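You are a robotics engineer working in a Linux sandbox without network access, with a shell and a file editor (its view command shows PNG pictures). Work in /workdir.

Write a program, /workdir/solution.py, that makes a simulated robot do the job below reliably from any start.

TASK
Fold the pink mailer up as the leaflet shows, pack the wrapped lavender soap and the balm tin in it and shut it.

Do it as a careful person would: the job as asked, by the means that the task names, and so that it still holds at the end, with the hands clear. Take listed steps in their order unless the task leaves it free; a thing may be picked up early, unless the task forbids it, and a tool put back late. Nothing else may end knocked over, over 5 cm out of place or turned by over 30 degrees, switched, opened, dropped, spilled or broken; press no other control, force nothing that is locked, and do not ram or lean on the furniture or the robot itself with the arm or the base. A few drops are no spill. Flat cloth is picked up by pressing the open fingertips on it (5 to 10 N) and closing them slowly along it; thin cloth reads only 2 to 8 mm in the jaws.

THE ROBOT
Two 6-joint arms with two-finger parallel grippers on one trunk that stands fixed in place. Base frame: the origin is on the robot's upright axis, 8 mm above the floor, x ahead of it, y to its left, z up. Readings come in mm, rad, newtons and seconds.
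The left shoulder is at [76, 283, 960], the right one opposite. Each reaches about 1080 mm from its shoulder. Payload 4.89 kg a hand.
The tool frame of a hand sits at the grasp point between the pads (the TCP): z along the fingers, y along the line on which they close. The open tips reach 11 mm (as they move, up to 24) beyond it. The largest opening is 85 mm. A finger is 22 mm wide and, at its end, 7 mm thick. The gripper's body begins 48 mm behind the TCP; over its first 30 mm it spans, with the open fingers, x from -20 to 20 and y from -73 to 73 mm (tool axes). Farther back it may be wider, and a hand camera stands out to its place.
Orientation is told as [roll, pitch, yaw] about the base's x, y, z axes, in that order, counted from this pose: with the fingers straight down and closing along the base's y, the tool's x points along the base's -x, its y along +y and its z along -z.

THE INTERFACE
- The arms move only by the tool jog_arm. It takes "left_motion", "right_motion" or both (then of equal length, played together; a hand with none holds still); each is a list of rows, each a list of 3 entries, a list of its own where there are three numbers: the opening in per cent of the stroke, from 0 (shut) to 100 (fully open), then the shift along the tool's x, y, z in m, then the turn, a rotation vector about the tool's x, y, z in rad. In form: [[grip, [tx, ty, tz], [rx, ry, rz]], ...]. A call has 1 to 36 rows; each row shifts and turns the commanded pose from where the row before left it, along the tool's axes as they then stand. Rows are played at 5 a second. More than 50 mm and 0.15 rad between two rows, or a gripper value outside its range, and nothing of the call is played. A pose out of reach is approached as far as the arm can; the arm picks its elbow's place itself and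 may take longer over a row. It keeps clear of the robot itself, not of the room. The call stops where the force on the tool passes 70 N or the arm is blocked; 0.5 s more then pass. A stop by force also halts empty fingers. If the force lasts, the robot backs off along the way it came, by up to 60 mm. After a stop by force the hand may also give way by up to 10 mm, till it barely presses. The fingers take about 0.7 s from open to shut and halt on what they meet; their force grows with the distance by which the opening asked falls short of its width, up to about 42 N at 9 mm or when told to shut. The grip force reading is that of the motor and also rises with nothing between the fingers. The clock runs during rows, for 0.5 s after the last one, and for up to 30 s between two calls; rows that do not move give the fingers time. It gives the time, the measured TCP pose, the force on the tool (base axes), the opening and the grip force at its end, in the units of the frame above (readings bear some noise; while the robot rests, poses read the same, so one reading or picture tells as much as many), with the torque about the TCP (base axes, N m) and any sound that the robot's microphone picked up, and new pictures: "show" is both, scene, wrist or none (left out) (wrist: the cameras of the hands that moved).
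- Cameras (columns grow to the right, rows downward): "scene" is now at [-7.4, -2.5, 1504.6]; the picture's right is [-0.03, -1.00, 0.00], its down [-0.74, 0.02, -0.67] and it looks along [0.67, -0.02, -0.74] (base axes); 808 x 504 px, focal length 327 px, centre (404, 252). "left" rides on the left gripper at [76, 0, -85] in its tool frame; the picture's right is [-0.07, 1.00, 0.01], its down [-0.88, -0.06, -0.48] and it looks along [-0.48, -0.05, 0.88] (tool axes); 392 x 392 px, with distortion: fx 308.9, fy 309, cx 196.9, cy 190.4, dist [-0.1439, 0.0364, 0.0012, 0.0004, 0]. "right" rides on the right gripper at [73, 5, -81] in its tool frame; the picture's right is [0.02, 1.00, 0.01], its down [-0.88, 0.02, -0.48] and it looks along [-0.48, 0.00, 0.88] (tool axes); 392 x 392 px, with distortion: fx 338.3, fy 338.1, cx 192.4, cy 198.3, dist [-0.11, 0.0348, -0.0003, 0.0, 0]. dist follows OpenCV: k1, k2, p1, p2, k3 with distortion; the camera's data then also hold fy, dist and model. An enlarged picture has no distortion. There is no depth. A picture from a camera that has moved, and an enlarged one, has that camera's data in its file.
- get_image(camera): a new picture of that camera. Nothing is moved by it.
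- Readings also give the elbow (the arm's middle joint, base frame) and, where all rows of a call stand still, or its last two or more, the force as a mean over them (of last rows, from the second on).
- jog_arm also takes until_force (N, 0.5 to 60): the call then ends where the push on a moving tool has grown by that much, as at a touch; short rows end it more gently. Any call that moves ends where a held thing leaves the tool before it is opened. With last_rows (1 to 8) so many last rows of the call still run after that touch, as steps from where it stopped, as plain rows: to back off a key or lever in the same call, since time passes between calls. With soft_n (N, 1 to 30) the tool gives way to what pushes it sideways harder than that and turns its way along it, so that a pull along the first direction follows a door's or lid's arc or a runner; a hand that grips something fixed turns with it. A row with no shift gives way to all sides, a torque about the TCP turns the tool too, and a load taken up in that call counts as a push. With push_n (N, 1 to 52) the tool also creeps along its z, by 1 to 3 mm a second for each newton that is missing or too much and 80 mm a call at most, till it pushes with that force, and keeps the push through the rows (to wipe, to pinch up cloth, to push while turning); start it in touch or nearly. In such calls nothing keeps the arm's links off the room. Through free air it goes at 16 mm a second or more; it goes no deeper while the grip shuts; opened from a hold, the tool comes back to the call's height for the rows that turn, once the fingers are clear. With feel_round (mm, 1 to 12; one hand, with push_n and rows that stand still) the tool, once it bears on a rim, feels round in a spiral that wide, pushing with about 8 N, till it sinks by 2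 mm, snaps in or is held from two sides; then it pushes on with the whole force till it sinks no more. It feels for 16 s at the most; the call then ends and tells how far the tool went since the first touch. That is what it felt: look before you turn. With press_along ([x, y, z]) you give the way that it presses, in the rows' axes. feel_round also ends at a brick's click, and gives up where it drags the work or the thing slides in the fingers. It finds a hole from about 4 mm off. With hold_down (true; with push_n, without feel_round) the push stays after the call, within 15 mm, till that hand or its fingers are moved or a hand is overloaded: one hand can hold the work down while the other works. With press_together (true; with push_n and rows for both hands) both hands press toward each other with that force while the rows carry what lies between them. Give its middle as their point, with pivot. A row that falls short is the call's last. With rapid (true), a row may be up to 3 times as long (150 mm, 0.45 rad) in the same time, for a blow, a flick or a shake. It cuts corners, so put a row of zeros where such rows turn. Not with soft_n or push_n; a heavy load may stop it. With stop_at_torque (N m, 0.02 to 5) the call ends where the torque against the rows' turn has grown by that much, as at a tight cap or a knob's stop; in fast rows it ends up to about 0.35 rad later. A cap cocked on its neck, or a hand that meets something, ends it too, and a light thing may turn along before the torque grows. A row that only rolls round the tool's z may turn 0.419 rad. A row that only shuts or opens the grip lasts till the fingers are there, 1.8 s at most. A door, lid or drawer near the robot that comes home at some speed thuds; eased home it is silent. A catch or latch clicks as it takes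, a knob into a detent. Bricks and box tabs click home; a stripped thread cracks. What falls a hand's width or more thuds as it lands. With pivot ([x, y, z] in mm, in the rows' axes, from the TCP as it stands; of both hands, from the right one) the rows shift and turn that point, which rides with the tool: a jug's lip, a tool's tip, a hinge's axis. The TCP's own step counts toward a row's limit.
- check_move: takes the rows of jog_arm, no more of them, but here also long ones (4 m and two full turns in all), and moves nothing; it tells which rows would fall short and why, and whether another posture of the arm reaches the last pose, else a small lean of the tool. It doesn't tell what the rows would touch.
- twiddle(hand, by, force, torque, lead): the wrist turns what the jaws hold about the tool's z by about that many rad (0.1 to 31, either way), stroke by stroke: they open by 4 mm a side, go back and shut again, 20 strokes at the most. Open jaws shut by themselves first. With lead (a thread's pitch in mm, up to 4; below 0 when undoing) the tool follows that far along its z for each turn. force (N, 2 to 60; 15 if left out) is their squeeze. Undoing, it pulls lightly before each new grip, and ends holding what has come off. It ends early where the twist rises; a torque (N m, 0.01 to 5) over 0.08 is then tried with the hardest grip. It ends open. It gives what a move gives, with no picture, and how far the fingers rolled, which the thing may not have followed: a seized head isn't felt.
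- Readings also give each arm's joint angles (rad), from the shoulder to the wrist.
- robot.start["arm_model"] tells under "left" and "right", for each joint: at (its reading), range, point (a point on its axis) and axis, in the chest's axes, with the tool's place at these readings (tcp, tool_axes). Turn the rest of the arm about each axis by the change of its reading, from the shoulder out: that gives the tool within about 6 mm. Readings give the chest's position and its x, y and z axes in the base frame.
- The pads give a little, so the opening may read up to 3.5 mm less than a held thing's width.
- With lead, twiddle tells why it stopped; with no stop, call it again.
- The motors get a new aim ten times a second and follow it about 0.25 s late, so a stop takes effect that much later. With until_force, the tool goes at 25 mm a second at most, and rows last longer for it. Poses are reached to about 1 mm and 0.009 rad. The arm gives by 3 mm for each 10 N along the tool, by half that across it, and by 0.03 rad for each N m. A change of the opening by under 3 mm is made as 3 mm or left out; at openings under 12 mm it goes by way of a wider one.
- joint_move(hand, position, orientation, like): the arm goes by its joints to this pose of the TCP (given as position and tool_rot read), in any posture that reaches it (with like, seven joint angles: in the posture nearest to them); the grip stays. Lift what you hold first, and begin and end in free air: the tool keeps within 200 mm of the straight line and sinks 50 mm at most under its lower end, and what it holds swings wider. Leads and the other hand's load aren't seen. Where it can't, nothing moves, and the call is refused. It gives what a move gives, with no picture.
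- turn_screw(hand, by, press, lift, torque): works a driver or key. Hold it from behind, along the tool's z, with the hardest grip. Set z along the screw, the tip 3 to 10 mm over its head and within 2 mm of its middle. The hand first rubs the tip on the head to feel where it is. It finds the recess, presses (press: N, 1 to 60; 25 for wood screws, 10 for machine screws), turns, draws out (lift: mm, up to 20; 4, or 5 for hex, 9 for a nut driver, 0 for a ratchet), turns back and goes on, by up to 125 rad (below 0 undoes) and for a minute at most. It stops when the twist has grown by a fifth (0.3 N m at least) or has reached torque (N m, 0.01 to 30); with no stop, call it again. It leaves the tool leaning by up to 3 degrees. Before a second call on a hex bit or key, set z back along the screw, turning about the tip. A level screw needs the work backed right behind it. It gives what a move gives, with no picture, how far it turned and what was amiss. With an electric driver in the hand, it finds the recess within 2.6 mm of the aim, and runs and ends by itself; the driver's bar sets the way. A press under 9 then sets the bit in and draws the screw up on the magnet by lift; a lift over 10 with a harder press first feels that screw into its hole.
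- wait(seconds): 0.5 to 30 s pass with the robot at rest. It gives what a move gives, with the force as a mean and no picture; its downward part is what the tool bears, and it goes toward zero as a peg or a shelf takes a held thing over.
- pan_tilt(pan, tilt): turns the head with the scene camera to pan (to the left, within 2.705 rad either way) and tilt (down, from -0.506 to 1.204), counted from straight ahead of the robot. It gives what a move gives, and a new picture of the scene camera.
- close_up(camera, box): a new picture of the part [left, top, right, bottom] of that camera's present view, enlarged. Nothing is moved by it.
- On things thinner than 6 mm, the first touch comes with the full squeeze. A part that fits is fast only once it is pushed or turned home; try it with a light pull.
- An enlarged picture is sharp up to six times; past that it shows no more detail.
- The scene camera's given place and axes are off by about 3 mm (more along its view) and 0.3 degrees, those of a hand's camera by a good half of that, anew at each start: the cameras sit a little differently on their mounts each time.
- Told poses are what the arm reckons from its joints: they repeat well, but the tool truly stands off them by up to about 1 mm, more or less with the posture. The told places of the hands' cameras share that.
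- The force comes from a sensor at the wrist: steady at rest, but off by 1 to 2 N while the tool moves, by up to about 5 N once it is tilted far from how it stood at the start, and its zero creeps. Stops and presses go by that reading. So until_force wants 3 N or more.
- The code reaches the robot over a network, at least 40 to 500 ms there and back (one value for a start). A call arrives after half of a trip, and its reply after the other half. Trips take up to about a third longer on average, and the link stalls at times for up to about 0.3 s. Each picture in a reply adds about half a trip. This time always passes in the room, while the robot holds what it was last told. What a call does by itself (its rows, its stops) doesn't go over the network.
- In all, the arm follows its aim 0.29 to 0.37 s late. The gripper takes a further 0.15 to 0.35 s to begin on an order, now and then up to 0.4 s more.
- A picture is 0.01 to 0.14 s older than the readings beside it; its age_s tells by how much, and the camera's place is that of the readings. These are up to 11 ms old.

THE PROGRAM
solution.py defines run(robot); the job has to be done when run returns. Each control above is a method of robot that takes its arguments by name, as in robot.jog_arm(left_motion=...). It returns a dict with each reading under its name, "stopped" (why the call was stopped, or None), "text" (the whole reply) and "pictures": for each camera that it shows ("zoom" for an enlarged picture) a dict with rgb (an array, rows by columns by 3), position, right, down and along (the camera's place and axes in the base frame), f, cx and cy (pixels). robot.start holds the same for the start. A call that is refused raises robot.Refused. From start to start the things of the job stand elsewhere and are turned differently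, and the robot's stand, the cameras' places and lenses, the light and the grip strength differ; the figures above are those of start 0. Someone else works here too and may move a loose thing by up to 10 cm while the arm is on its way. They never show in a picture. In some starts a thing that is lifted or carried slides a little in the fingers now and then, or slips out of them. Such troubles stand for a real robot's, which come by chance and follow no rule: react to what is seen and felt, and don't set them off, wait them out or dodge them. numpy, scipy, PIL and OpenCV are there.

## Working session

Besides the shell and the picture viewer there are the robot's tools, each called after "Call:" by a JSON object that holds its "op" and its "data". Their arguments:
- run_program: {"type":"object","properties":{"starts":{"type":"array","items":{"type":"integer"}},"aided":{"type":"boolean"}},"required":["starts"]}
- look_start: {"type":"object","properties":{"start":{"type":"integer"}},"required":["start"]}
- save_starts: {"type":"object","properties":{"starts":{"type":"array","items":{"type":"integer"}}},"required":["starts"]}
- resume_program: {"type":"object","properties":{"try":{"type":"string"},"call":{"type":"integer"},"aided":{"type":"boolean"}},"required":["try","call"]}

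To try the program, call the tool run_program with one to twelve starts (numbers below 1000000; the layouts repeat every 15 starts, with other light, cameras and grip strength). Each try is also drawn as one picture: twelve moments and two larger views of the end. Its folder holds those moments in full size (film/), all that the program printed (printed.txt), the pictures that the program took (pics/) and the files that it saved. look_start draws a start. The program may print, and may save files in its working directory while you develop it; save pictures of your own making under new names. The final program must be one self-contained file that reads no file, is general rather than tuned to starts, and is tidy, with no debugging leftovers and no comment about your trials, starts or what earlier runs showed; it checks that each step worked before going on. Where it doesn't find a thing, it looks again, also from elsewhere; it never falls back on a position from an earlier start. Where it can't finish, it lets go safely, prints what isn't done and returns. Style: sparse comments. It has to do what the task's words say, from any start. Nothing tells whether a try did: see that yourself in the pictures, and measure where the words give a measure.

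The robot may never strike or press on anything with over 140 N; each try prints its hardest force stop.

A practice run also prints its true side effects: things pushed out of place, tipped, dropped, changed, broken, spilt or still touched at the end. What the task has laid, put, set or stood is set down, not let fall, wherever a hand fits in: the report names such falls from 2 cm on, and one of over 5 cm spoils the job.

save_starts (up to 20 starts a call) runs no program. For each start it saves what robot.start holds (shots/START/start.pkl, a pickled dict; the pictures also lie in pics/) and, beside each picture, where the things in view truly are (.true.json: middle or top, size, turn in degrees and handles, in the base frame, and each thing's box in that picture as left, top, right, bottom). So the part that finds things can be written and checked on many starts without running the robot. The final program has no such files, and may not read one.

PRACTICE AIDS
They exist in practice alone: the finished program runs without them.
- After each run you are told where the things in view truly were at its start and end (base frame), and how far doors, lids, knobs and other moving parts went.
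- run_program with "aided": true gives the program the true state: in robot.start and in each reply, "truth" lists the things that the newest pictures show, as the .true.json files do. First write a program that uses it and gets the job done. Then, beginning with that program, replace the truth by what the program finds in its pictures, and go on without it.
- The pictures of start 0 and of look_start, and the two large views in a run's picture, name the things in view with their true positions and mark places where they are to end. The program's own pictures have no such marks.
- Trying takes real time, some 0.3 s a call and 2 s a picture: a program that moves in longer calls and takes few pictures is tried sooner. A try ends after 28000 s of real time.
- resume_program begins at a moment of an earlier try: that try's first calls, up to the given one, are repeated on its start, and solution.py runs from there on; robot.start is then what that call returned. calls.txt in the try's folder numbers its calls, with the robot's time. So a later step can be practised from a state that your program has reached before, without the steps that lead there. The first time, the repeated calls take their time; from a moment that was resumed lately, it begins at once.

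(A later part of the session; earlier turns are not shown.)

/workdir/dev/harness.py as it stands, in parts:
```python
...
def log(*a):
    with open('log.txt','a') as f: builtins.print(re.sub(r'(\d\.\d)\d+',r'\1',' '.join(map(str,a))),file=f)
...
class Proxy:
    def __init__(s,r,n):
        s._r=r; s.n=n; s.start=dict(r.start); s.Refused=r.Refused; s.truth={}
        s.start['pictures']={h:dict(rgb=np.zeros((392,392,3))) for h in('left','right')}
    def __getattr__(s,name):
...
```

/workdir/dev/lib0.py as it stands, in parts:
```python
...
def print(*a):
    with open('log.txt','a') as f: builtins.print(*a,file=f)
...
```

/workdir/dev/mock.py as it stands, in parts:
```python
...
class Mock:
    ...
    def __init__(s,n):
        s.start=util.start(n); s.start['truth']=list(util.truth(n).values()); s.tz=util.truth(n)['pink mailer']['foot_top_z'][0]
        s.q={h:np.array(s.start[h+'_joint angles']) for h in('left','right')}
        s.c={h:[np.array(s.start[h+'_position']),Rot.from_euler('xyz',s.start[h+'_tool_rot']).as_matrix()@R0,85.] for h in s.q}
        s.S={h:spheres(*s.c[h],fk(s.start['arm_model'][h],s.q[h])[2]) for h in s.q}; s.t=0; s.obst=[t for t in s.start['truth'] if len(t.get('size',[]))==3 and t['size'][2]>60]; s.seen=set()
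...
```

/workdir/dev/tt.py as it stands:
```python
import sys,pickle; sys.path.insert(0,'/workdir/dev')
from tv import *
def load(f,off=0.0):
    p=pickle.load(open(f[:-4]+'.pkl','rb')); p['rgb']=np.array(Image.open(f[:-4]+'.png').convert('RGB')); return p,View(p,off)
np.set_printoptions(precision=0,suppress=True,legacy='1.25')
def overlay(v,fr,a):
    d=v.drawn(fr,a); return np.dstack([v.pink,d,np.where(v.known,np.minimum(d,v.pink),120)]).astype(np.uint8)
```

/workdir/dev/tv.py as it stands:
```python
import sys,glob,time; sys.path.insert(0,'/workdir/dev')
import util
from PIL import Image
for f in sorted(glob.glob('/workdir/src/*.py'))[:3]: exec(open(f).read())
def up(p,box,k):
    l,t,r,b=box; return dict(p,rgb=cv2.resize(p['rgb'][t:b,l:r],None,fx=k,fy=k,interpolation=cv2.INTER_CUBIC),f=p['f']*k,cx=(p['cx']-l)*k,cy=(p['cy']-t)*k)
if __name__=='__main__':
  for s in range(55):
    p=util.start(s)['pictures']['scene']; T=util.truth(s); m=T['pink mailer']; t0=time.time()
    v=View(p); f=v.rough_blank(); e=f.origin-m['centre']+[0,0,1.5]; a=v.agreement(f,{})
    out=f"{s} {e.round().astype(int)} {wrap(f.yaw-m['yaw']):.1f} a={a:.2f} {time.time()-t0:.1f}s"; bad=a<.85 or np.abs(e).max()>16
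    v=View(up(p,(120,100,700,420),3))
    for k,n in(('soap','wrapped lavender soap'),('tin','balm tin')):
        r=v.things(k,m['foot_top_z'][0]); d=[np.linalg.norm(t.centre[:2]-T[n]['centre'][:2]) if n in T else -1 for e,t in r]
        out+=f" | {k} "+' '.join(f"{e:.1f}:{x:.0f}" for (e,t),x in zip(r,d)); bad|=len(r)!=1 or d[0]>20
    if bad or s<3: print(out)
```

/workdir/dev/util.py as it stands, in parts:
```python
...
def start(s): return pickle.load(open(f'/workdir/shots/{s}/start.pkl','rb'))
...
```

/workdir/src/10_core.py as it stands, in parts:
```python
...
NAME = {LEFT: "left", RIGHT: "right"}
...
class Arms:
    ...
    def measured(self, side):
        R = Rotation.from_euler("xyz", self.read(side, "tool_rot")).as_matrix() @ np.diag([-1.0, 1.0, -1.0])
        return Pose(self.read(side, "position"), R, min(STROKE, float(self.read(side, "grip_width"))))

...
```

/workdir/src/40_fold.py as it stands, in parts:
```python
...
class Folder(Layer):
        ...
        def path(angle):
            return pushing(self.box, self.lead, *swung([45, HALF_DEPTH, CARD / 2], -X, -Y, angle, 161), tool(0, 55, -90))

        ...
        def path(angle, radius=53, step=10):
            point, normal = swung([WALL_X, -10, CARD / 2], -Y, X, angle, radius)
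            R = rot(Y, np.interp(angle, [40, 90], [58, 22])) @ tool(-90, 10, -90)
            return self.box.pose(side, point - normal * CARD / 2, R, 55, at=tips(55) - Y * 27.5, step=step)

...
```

```bash
cd /workdir; cp -r src bak/src_045; cat > dev/l <<'E'
#!/bin/bash
# dev/l [run glob] : compact logs
n=${1:-$(ls /workdir/runs|tail -1|cut -c1-3)_}; for d in /workdir/runs/${n}*; do basename $d; sed -E 's/ [lr]\([^ ]*g(8[45]\.[0-9]|2\.9|3\.2)//; s/ B~[0-9]+//; s/\| m\(-?[012],-?[012],0\)y-?[01] /|/; s/ size\([^)]*\)//; s/g0.0//; s/pressed:/p/; s/squeezed:/s/; s/heard: //; s/, /,/g' $d/log.txt | tr -s ' \n' ' ' | sed 's/ =/\n=/g'; echo; done
E
dev/l 045_start12; dev/l 045_start14
```

```text
045_start12
=survey 0 16 blank: | m(2,-5,0)y-0 16 hands [-2.7 -1.5 0. ] [-5.7 -2.5 0. ] {-1: 739.1,1: 739.8} 26 place [ 734.1 -111.3 739.5] -90.7
=room 27 30 soap: (-391,303) err(2,0) y-1 36 tin: (293,176) err(2,-1)
=lay 37 41 blank: | 45 blank: |
=front 46 50 vee: l(-35,109,5)F(-2,-3,21)g25.6 r(45,14,157)F(-2,-4,-1) | m(-1,41,54)y0 bw=75 fw=5 52 vee: l(-35,109,5)F(-2,-3,21)g25.2 r(44,-102,-31)F(-1,-2,1) | m(-1,9,32)y0 bw=34 fw=1 55 flat: r(44,-102,-31)F(-1,-2,1) | m(0,-2,-1)y0 bw=31 62 p r(44,-5,19)F(0,0,55) 69 p r(44,-7,19)F(-1,-3,54) 76 look [97,95,83][338,412]: f=98 b=31 lfe=-50 rfe=-44 |fw=97 lfe=-45 rfe=-45
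=back 77 84 p r(32,9,22)F(8,-14,49) 88 p r(30,8,20)F(2,-10,32) 92 p r(30,8,20)F(3,-10,32) 99 look [96,95,81][494,310]: f=82 b=96 l=-5 lfe=-46 lbe=-33 rfe=-45 rbe=-33 |rbe=-40
=earsL 100 122 look [96,61,82][125]: b=82 lfe=98 lbe=86 | m(-1,-2,-1)y-0 lbe=84
=earsR 123 145 look [97,83,79][131]: b=81 rfe=88 rbe=87 | m(-1,-1,-1)y0 rbe=86 rfe=87
=wallR 146 158 s l(-36,-57,41)F(1,1,10)g2.7 r(89,-11,36)F(-5,-1,-5)g15.1 168 look [97,85,88][89,113,193]: b=91 ro=51 rt=40 ri=62 | m(-1,-2,-1)y1 riw=59 row=51 rwt=53 175 s l(-37,-57,41)F(-1,1,10)g2.7 r(91,-11,35)F(0,-1,-7)g9.7 #178 click,click 178 s l(-38,-57,40)F(1,4,5)g2.7 r(90,-10,29)F(3,-10,41)g9.7 190 look [97,87,56][142,161,135]: f=89 b=91 ro=91 | m(-2,-2,-1)y0
=wallL 191 202 s l(-95,-9,53)F(-14,1,27)g26.5 r(43,-56,37)F(13,-1,9)g3.1 212 look [94,90,82][81,82,153]: lo=33 lt=40 li=62 | m(-2,-2,-1)y1 lfe=84 low=30 lwt=74 219 s l(-89,-12,37)F(2,0,-5)g18.5 r(37,-56,38)F(-2,0,13)g2.7 229 look [96,90,82][87,103,92]: lo=50 | m(-1,-2,-1)y-0 lbe=86 liw=42 low=50 236 s l(-89,-12,38)F(1,-1,-5)g17.2 r(38,-57,37)F(0,0,12)g2.7 246 look [97,95,84][144,153,137]: lo=89 | m(-1,-2,-1)y0 lwt=82
=pack 247 250 tin: (287,176) err(0,-1) 252 tin: (287,176) err(0,-1) 257 slid 2.2 267 look [93,0,89][]: | m(-1,-2,-1)y-0 tin(18,18,12)-77 277 soap: (-401,274) err(-2,0) y1 282 soap: (-417,142) err(3,0) y0 284 soap: (-417,141) err(2,0) y0 289 slid 6.0 299 look [85,0,87][]: | m(-1,-3,-1)y-0 soap(-15,14,13)89 tin(43,21,12)-75
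=wingL 300 314 look [84,28,76][118]: l=-8 lw=87 | m(0,-3,-1)y1 lbe=85 liw=50 llw=85 low=47 lwt=68 soap(-15,14,13)89 tin(44,21,12)-75
=wingR 315 328 look [83,74,52][115]: rw=88 | m(0,-2,-1)y0 liw=39 llw=80 low=40 lwt=81 rlw=88 soap(-16,15,13)89 tin(43,21,12)-75
=tuck 329 343 look [80,62,76][110]: l=0 t=36 | m(1,-2,-1)y-0 low=37 lwt=78 soap(-15,14,13)89 tin(44,20,12)-75
=shut 344 347 vee: l(-100,-17,61)F(-8,-2,17)g51.2 r(30,41,168)F(3,-1,4)g44.1 | m(1,-2,-1)y-0 liw=31 low=33 l=4 tf=99 soap(-15,14,13)89 tin(45,20,12)-75 ~~~~~~~~~~^^^^^^^^^^^^^^^^^^^^^^^^^^^^^^^^^^^^^^^^^^^^^^^^^^^^^^^^^^^ File "solution.py",line 1145,in until if done(): ~~~~^^ File "solution.py",line 1229,in done self.look(["lid"],{"lid": 90,"tuck": 92},{"lid": 35,"tuck": 62}) ~~~~~~~~~^^^^^^^^^^^^^^^^^^^^^^^^^^^^^^^^^^^^^^^^^^^^^^^^^^^^^^^^^^^ File "solution.py",line 498,in look raise Failed("the mailer does not have the shape it should") <run_path>.Failed: the mailer does not have the shape it should
== done t=928 real=1255 
045_start14
=survey 0 16 blank: | m(6,-14,0)y-0 16 hands [-13.1 4. 0. ] [-12.3 3.5 0. ] {-1: 732.9,1: 732.5} 26 place [683.2 3.6 732.7] -87.4
=room 27 31 soap: (-300,-5) err(1,2) y0 35 tin: (257,285) err(3,-3) 38 soap: (-300,-6) err(0,2) y0 40 soap: (-300,-6) err(0,2) y0 45 slid 2.2 53 tin: (257,283) err(1,-2) 55 tin: (256,284) err(2,-1) 60 slid 0.5 69 soap: (-292,236) err(3,2) y-1 73 tin: (292,232) err(3,-3)
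=lay 74 78 blank: | 82 blank: | 86 blank: | 90 blank: | 94 blank: | 98 blank: | 102 blank: |
=front 103 107 vee: l(-45,10,155)F(0,0,-2) r(37,116,5)F(1,-4,27)g24.8 | m(-1,41,55)y-1 bw=73 fw=5 109 vee: l(-45,-105,-34)F(0,1,-1) r(37,116,5)F(1,-4,27)g24.8 | m(0,10,31)y-1 bw=32 fw=1 112 flat: l(-45,-106,-33)F(-1,1,-2) | 115 p l(-45,-12,18)F(0,2,25) 118 p l(-45,-12,18)F(0,1,23) 125 look [97,79,90][279,372]: f=88 b=30 lfe=-36 rfe=-41 |fw=88 lfe=-39 rfe=-39
=back 126 132 p l(-31,12,32)F(-5,1,55) 136 p l(-31,11,31)F(-6,0,54) 140 p l(-31,9,31)F(-6,-1,55) 147 look [95,78,93][422,219]: b=82 l=6 lfe=-38 lbe=-33 rfe=-38 rbe=-33 |rbe=-8 153 p l(-31,9,32)F(-6,-2,55) 157 p l(-31,9,31)F(-3,-3,56) 160 p l(-31,9,32)F(-3,-1,54) 167 look [95,78,93][438,98]: b=84 lfe=-38 rfe=-37 | 174 p l(-32,7,28)F(-4,-7,58) 178 p l(-31,7,29)F(-4,-5,55) 181 p l(-32,8,32)F(-3,-2,54) 188 look [96,79,94][426,82]: f=80 b=92 l=-2 rfe=-39 |rbe=-15
=earsL 189 211 look [96,81,91][154]: f=89 b=82 lfe=58 lbe=78 |lbe=78 lfe=59 227 look [96,81,91][101]: lfe=93 lbe=78 |lfe=94
=earsR 228 250 look [97,91,83][153]: b=77 rfe=80 rbe=89 |rfe=82
=wallR 251 263 s l(-39,-61,36)F(2,-1,12)g3.1 r(91,-7,35)F(-4,0,-5)g9.2 #264 click,click 264 s l(-38,-61,36)F(2,1,10)g3.1 r(91,-5,30)F(-1,-3,18)g9.6 276 look [97,91,68][163,177,369]: f=88 ro=88 |
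=wallL 277 288 s l(-92,-17,37)F(1,1,0)g4.8 289 s l(-91,-17,21)F(1,0,0)g4.8 291 s l(-91,-17,36)F(3,1,0)g3.1 295 s l(-91,-16,5)F(3,-2,9)g3.1 r(40,-50,43)F(1,0,24)g3.1 297 s l(-91,-18,36)F(1,0,-3)g3.1 r(40,-51,43)F(2,-2,26)g3.1 301 s r(40,-49,42)F(0,5,23)g3.6 312 look [97,91,94][94,98,25]: f=88 b=91 | 323 s l(-90,-17,35)F(2,0,-3)g9.2 #324 click,click 324 s l(-90,-17,30)F(1,-2,18)g9.6 336 look [97,57,95][197,237,507]: f=89 b=91 lo=89 |
=pack 337 340 tin: (283,232) err(1,-2) 342 tin: (282,232) err(1,-1) 347 slid 0 357 look [94,0,0][]: | tin(20,15,11)67 368 soap: (-300,213) err(-1,1) y-0 370 soap: (-300,212) err(-2,1) y-0 375 slid 5.9 385 look [89,0,0][]: | soap(-16,12,13)-89 tin(44,16,11)69
=wingL 386 400 look [89,56,83][129]: l=-4 lw=86 |llw=86 soap(-16,12,13)90 tin(44,16,11)68
=wingR 401 414 look [88,82,63][130]: rw=85 |rlw=85 soap(-16,12,13)-90 tin(44,17,11)68
=tuck 415 429 look [86,80,82][128]: l=0 t=43 | soap(-15,12,13)-89 tin(45,16,11)68
=shut 430 435 vee: l(-29,39,168)F(0,-1,7)g45.1 r(98,-17,62)F(-1,-3,27)g52.4 |l=8 tf=96 soap(-17,14,13)-89 tin(43,18,11)68 449 look [94,87,87][204,514]: l=91 t=92 |llw=89 rlw=89 soap(-15,12,13)90 tin(46,17,11)68
== done t=1060 real=1378 
```

```bash
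cd /workdir
cat > /tmp/t2.py <<'E'
import sys; sys.path.insert(0,'/workdir/dev')
from tt import *
for run in sys.argv[1:]:
  s=int(run.split('start')[1]); st0=util.start(s); print(run)
  S={l.split(' ',1)[0]:l.strip().split(' ',2)[2] for l in open(f'runs/{run}/states.txt')}
  for side,h in NAME.items():
    R0=Rotation.from_euler('xyz',st0[h+'_tool_rot']).as_matrix()@np.diag([-1,1,-1]); c=st0['pictures'][h]; A0=np.array([c['right'],c['down'],c['along']]).T
    M=R0.T@A0; t=R0.T@(np.array(c['position'])-st0[h+'_position']); out=[]
    for f in sorted(glob.glob(f'runs/{run}/s*_{h}.pkl')):
        n=int(f.split('/s')[-1][:3]); k=[m for m in (n,n+1) if str(m) in S]
        if not k: continue
        aim=eval(S[str(k[0])])['aim'][side]; p=pickle.load(open(f,'rb')); R=np.array([p['right'],p['down'],p['along']]).T@M.T
        out.append(f"{n}:{np.array(p['position'])-R@t-aim.p}{Rotation.from_matrix(R@aim.R.T).as_rotvec()*1000}".replace('. ',',').replace(' ','').replace('.',''))
    print(h,*out[:4],*out[-2:])
E
python3 /tmp/t2.py 045_start14 045_start12 045_start10; grep -o "^[0-9a-z]* \|'box':Frame([^)]*)" runs/045_start14/states.txt | paste - - | sed -E 's/(\.[0-9])[0-9]+/\1/g; s/.box.:Frame//' | sed -n '11,20p' | tr '\n' ' '
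```

```text
045_start14
left 38:[0,0,-1][1,-0,5] 40:[-0,0,-0][1,0,2] 124:[-3,-1,-2][-2,-0,7] 146:[-4,-0,-2][2,3,3] 428:[0,-0,1][1,-0,1] 448:[0,-1,-1][-0,-1,-1]
right 53:[-0,1,1][-2,-2,3] 55:[1,1,1][-2,-2,2] 125:[5,-1,-2][-5,-1,-1] 147:[4,-2,-1][-3,-4,8] 429:[-0,0,-1][-4,-2,4] 449:[-0,1,-0][-4,1,5]
045_start12
left 75:[-1,0,2][-1,0,-2] 98:[-0,1,2][-3,1,-3] 121:[-0,-1,3][-2,0,0] 144:[-0,-0,3][-4,3,-1] 327:[0,-1,0][-3,-1,-4] 342:[-0,-1,-0][-5,-1,-3]
right 76:[1,1,-1][2,2,4] 99:[0,1,1][2,1,1] 122:[0,0,1][-3,-0,1] 145:[-0,0,1][-3,0,1] 328:[0,-0,-0][-1,2,3] 343:[0,-0,0][1,2,-1]
045_start10
left 94:[1,1,-0][0,1,2] 118:[0,0,-0][-0,-3,2] 141:[0,0,1][1,-1,1] 164:[1,1,1][3,-5,-4] 311:[-1,-1,0][-4,0,-3] 329:[0,-1,1][-1,-1,1]
right 36:[0,0,1][3,-2,3] 38:[0,-0,1][4,-1,1] 95:[1,-0,0][1,0,2] 119:[0,-1,0][-1,2,-2] 312:[-0,-0,1][-4,1,1] 330:[0,0,0][1,-1,2]
([756.6, 26.2, 732.7],234.2)	lay  ([756.6, 26.2, 732.7],234.2)	78  ([693.5, 4.0, 732.7],269.8)	82  ([693.1, 3.6, 732.7],269.8)	86  ([692.1, 4.0, 732.7],270.3)	90  ([692.1, 4.0, 732.7],270.3)	94  ([692.1, 4.0, 732.7],270.3)	98  ([692.1, 4.0, 732.7],270.3)	102  ([691.7, 3.6, 732.7],270.5)	front  ([691.7, 3.6, 732.7],270.5)	108  
```

```bash
cd /workdir && wc -l src/*
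```

```text
  210 src/10_core.py
   63 src/20_model.py
  158 src/30_see.py
  142 src/35_survey.py
  128 src/37_handle.py
   44 src/38_lay.py
  246 src/40_fold.py
   79 src/45_close.py
   42 src/50_pack.py
  148 src/60_job.py
 1260 total
```

```bash
cd /workdir && cat src/10_core.py src/20_model.py
```

```text
"""Folds the pink mailer, packs the soap and the balm tin in it and shuts it."""
from collections import namedtuple
from contextlib import suppress
from functools import partial

import cv2
import numpy as np
from scipy import optimize
from scipy.spatial.transform import Rotation

X, Y, Z = np.eye(3)
LEFT, RIGHT = -1, 1
NAME = {LEFT: "left", RIGHT: "right"}
STROKE = 85.0
TIP = np.array([0.0, 0.0, 24.0])
# Corners of the shut fingertips, from the middle of their end.
TIP_CORNERS = np.array([[a * x, b * y, z] for x, y, z in ((11, 7, 0), (7.5, 13, -8))
                        for a in (-1, 1) for b in (-1, 1)])

SHOULDER = {LEFT: np.array([60.0, 420.0]), RIGHT: np.array([60.0, -420.0])}
SHOULDER_HEIGHT = 960.0
WRIST_BEHIND_TIP = 266.0
WRIST_REACH = 908.0

Pose = namedtuple("Pose", "p R grip step", defaults=(None, None))


class Failed(Exception):
    pass


def unit(v):
    v = np.asarray(v, float)
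    return v / np.linalg.norm(v, axis=-1, keepdims=True)


def rot(axis, degrees):
    return Rotation.from_rotvec(unit(axis) * np.radians(degrees)).as_matrix()


def heading(degrees):
    return np.array([np.cos(np.radians(degrees)), np.sin(np.radians(degrees)), 0.0])


def bearing(v):
    return np.degrees(np.arctan2(v[1], v[0]))


def wrap(degrees, period=360.0):
    return (degrees + period / 2) % period - period / 2


def turn_between(a, b):
    return Rotation.from_matrix(a.T @ b).as_rotvec()


def tool(camera, lean=0.0, toward=0.0):
    """Fingers down, the hand camera facing one bearing, the wrist leaning toward another."""
    return rot(heading(toward + 90), lean) @ rot(Z, camera) @ np.diag([1.0, -1.0, -1.0])


def tips(opening):
    """The point midway between the fingers' ends, in the tool frame."""
    return Z * (np.sqrt(57.5 ** 2 - (opening / 2 - 5.7) ** 2) - 33.2)


def lowest_corner(R):
    return 11 * (abs(R[2, 0]) + abs(R[2, 1]))


def blend(a, b, t):
    return Pose(a.p + (b.p - a.p) * t, a.R @ Rotation.from_rotvec(turn_between(a.R, b.R) * t).as_matrix(),
                a.grip + (b.grip - a.grip) * t)


def gap(a, b):
    return np.linalg.norm(a.p - b.p) + 100 * np.linalg.norm(turn_between(a.R, b.R))


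def raised(pose, height):
    return pose._replace(p=pose.p + Z * height)


def beyond_reach(side, pose):
    wrist = pose.p + pose.R @ (TIP - Z * WRIST_BEHIND_TIP)
    return np.linalg.norm([*wrist[:2] - SHOULDER[side], 1.1 * (wrist[2] - SHOULDER_HEIGHT)]) - WRIST_REACH


def within_reach(side, pose):
    """Leans the tool about its tips toward the shoulder, as far as the arm needs it."""
    tip = pose.p + pose.R @ TIP
    axis = heading(bearing(tip[:2] - SHOULDER[side]) - 90)
    for _ in range(4):
        R = rot(axis, np.clip(np.degrees(beyond_reach(side, pose) / WRIST_BEHIND_TIP), 0, 12)) @ pose.R
        pose = pose._replace(p=tip - R @ TIP, R=R)
    return pose


class Frame:
    """A level frame on the table. Poses are written for the right side and mirrored for the left."""

    def __init__(self, origin, yaw):
        self.origin, self.yaw, self.R = np.array(origin, float), float(yaw), rot(Z, yaw)

    def world(self, p):
        return self.origin + np.asarray(p, float) @ self.R.T

    def local(self, p):
        return (np.asarray(p, float) - self.origin) @ self.R

    def pose(self, side, point, R, grip=0.0, at=None, step=None):
        p = np.asarray(point, float) - R @ (tips(grip) if at is None else np.asarray(at, float))
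        mirror = np.diag([side, 1.0, 1.0])
        R = self.R @ mirror @ R @ np.diag([1.0, side, 1.0])
        return within_reach(side, Pose(self.world(mirror @ p), R, grip, step))


class Arms:
    """Plays paths of absolute poses as jog rows and keeps track of the commanded poses."""

    def __init__(self, robot):
        self.robot = robot
        self.state = dict(robot.start)
        self.aim = {side: self.measured(side) for side in NAME}
        self.heard = ""

    def call(self, control, **arguments):
        try:
            reply = getattr(self.robot, control)(**arguments)
        except self.robot.Refused as refusal:
            raise Failed(f"the robot refused: {refusal}") from None
        self.state.update(reply)
        self.heard += reply["text"]
        return reply

    def read(self, side, what):
        return np.array(self.state[f"{NAME[side]}_{what}"], float)

    def measured(self, side):
        R = Rotation.from_euler("xyz", self.read(side, "tool_rot")).as_matrix() @ np.diag([-1.0, 1.0, -1.0])
        return Pose(self.read(side, "position"), R, min(STROKE, float(self.read(side, "grip_width"))))

    def tip(self, side):
        here = self.measured(side)
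        return here.p + here.R @ TIP

    def move(self, paths, step=40.0, rest=0, **options):
        """Moves the hands together along their paths and returns why they were stopped, if they were."""
        tracks = self.tracks(paths, step, rest)
        idle = {side: self.aim[side] for side in NAME if side not in paths}
        while any(tracks.values()):
            stopped, played = self.play({side: track[:36] for side, track in tracks.items()}, options)
            if stopped and "left the tool" not in stopped and "was asked" not in stopped:
                raise Failed(f"a hand was stopped: {stopped}")
            for side, pose in idle.items():
                # Any stop also takes the pressure off a hand that only holds.
                if stopped and gap(pose, self.aim[side]) > 2:
                    self.play(self.tracks({side: pose}, 6.0, 0), {})
            if stopped and "was asked" in stopped:
                return stopped
            tracks = self.tracks({side: track[played:] for side, track in tracks.items()}, 49.0, 0)
        return None

    def play(self, tracks, options):
        chunk = {side: [self.aim[side]] + track for side, track in tracks.items()}
        reply = self.call("jog_arm", **{f"{NAME[side]}_motion": self.rows(poses) for side, poses in chunk.items()},
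                          **options)
        stopped, played = reply["stopped"], 36
        for side in NAME:
            if side in chunk:
                self.aim[side] = chunk[side][-1]
            if side in chunk and stopped:
                row, self.aim[side] = self.reached(side, chunk[side])
                played = min(played, row)
            if stopped and (side not in chunk or "was asked" not in stopped) \
                    or f"{NAME[side]} hand out of reach" in reply["text"]:
                self.aim[side] = self.measured(side)._replace(grip=self.aim[side].grip)
        return stopped, played

    def tracks(self, paths, step, rest):
        paths = {side: [within_reach(side, pose) for pose in ([path] if isinstance(path, Pose) else path)]
                 for side, path in paths.items()}
        tracks = {side: [self.aim[side]] for side in paths}
        for i in range(max(map(len, paths.values()))):
            legs = {side: (tracks[side][-1], path[min(i, len(path) - 1)]) for side, path in paths.items()}
            count = int(np.ceil(max(max(1, np.linalg.norm(b.p - a.p) / (b.step or step),
                                        np.linalg.norm(turn_between(a.R, b.R)) / 0.145) for a, b in legs.values())))
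            for side, (a, b) in legs.items():
                b = b if b.grip is not None else b._replace(grip=a.grip)
                tracks[side] += [blend(a, b, (k + 1) / count) for k in range(count)]
        return {side: track[1:] + track[-1:] * rest for side, track in tracks.items()}

    @staticmethod
    def rows(poses):
        return [[float(np.clip(b.grip / STROKE * 100, 0, 100)), (a.R.T @ (b.p - a.p) / 1000).tolist(),
                 turn_between(a.R, b.R).tolist()] for a, b in zip(poses, poses[1:])]

    def reached(self, side, poses):
        here = self.measured(side)
        nearest = int(np.argmin([gap(pose, here) for pose in poses]))
        options = [(i, blend(poses[i], poses[i + 1], t)) for i in (nearest - 1, nearest)
                   if 0 <= i < len(poses) - 1 for t in np.linspace(0, 1, 81)]
        return min(options, key=lambda option: gap(option[1], here))

    def grip(self, side, opening):
        self.move({side: self.aim[side]._replace(grip=opening)}, rest=2)
        return float(self.read(side, "grip_width"))

    def shift(self, side, by, **options):
        return self.move({side: self.aim[side]._replace(p=self.aim[side].p + by)}, **options)


# The mailer in its own frame: x to its right, y toward the lid, z up from the table (mm).
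CARD = 3.0
HALF_DEPTH = 56.5
HEIGHT = 63.0
WALL_X = 93.4
EAR_X = 90.0
WING_X = 82.2
LID_Z = 64.9
LID = 109.3
MIDDLE = np.array([0.0, 48.0, 0.0])

# A panel turns against its parent about the line from its last corner to its first.
Panel = namedtuple("Panel", "parent corners cut")


def both_halves(right):
    return right + [(-x, y) for x, y in reversed(right)]


def cut_pattern():
    panels = {
        "floor": Panel(None, both_halves([(WALL_X, HALF_DEPTH), (WALL_X, -HALF_DEPTH)])[::-1], False),
        "front": Panel("floor", both_halves([(90, -56.5), (90, -118.6), (10, -118.6), (6, -109)])[::-1], True),
        "back": Panel(None, both_halves([(90, 56.5), (90, 119.9)]), False),
        "lid": Panel("back", both_halves([(82.2, 119.9), (82.2, 229.2)]), False),
        "tuck": Panel("lid", both_halves([(78, 229.2), (78, 265), (71.5, 279), (58, 285.5)]), True)}
    for side in NAME:
        for name, parent, corners, cut in (
                ("front ear", "front", [(90, -116.5), (118, -115.5), (142.5, -101.5), (142.5, -60), (90, -60)], True),
                ("back ear", "back", [(90, 60), (142.5, 60), (142.5, 101.5), (118, 115.5), (90, 116.5)], True),
                ("wing", "lid", [(82.2, 122), (95, 125), (108, 134), (122, 149), (137, 169), (137, 203.5),
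                                 (82.2, 222)], True),
                ("outer", "floor", [(93.4, -58), (156.4, -58), (156.4, 58), (93.4, 58)], False),
                ("top", ("outer", side), [(156.4, -54), (163.1, -54), (163.1, 54), (156.4, 54)], False),
                ("inner", ("top", side), [(163.1, -54), (225.7, -51), (225.7, 51), (163.1, 54)], False)):
            panels[name, side] = Panel(parent, [(side * x, y) for x, y in corners][::side], cut)
    return {name: panel._replace(corners=np.array([(x, y, CARD / 2) for x, y in panel.corners]))
            for name, panel in panels.items()}


PANELS = cut_pattern()
BLANK_AREA = sum(cv2.contourArea(panel.corners[:, :2].astype(np.float32)) for panel in PANELS.values())


def folded(angles):
    """Each panel's corners and inward normal, with the creases at these angles."""
    placed = {None: (np.eye(3), np.zeros(3))}
    for name, (parent, corners, cut) in PANELS.items():
        R, t = placed[parent]
        if angles.get(name):
            turn = rot(corners[0] - corners[-1], angles[name])
            R, t = R @ turn, t + R @ (corners[0] - turn @ corners[0])
        placed[name] = R, t
        yield corners @ R.T + t, R[:, 2], cut


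def clearance(frame, point):
    """How far a point lies outside the flat blank."""
    x, y, _ = frame.local(point)
    return -max(cv2.pointPolygonTest(panel.corners[:, :2].astype(np.float32), (x, y), True)
                for panel in PANELS.values())
```

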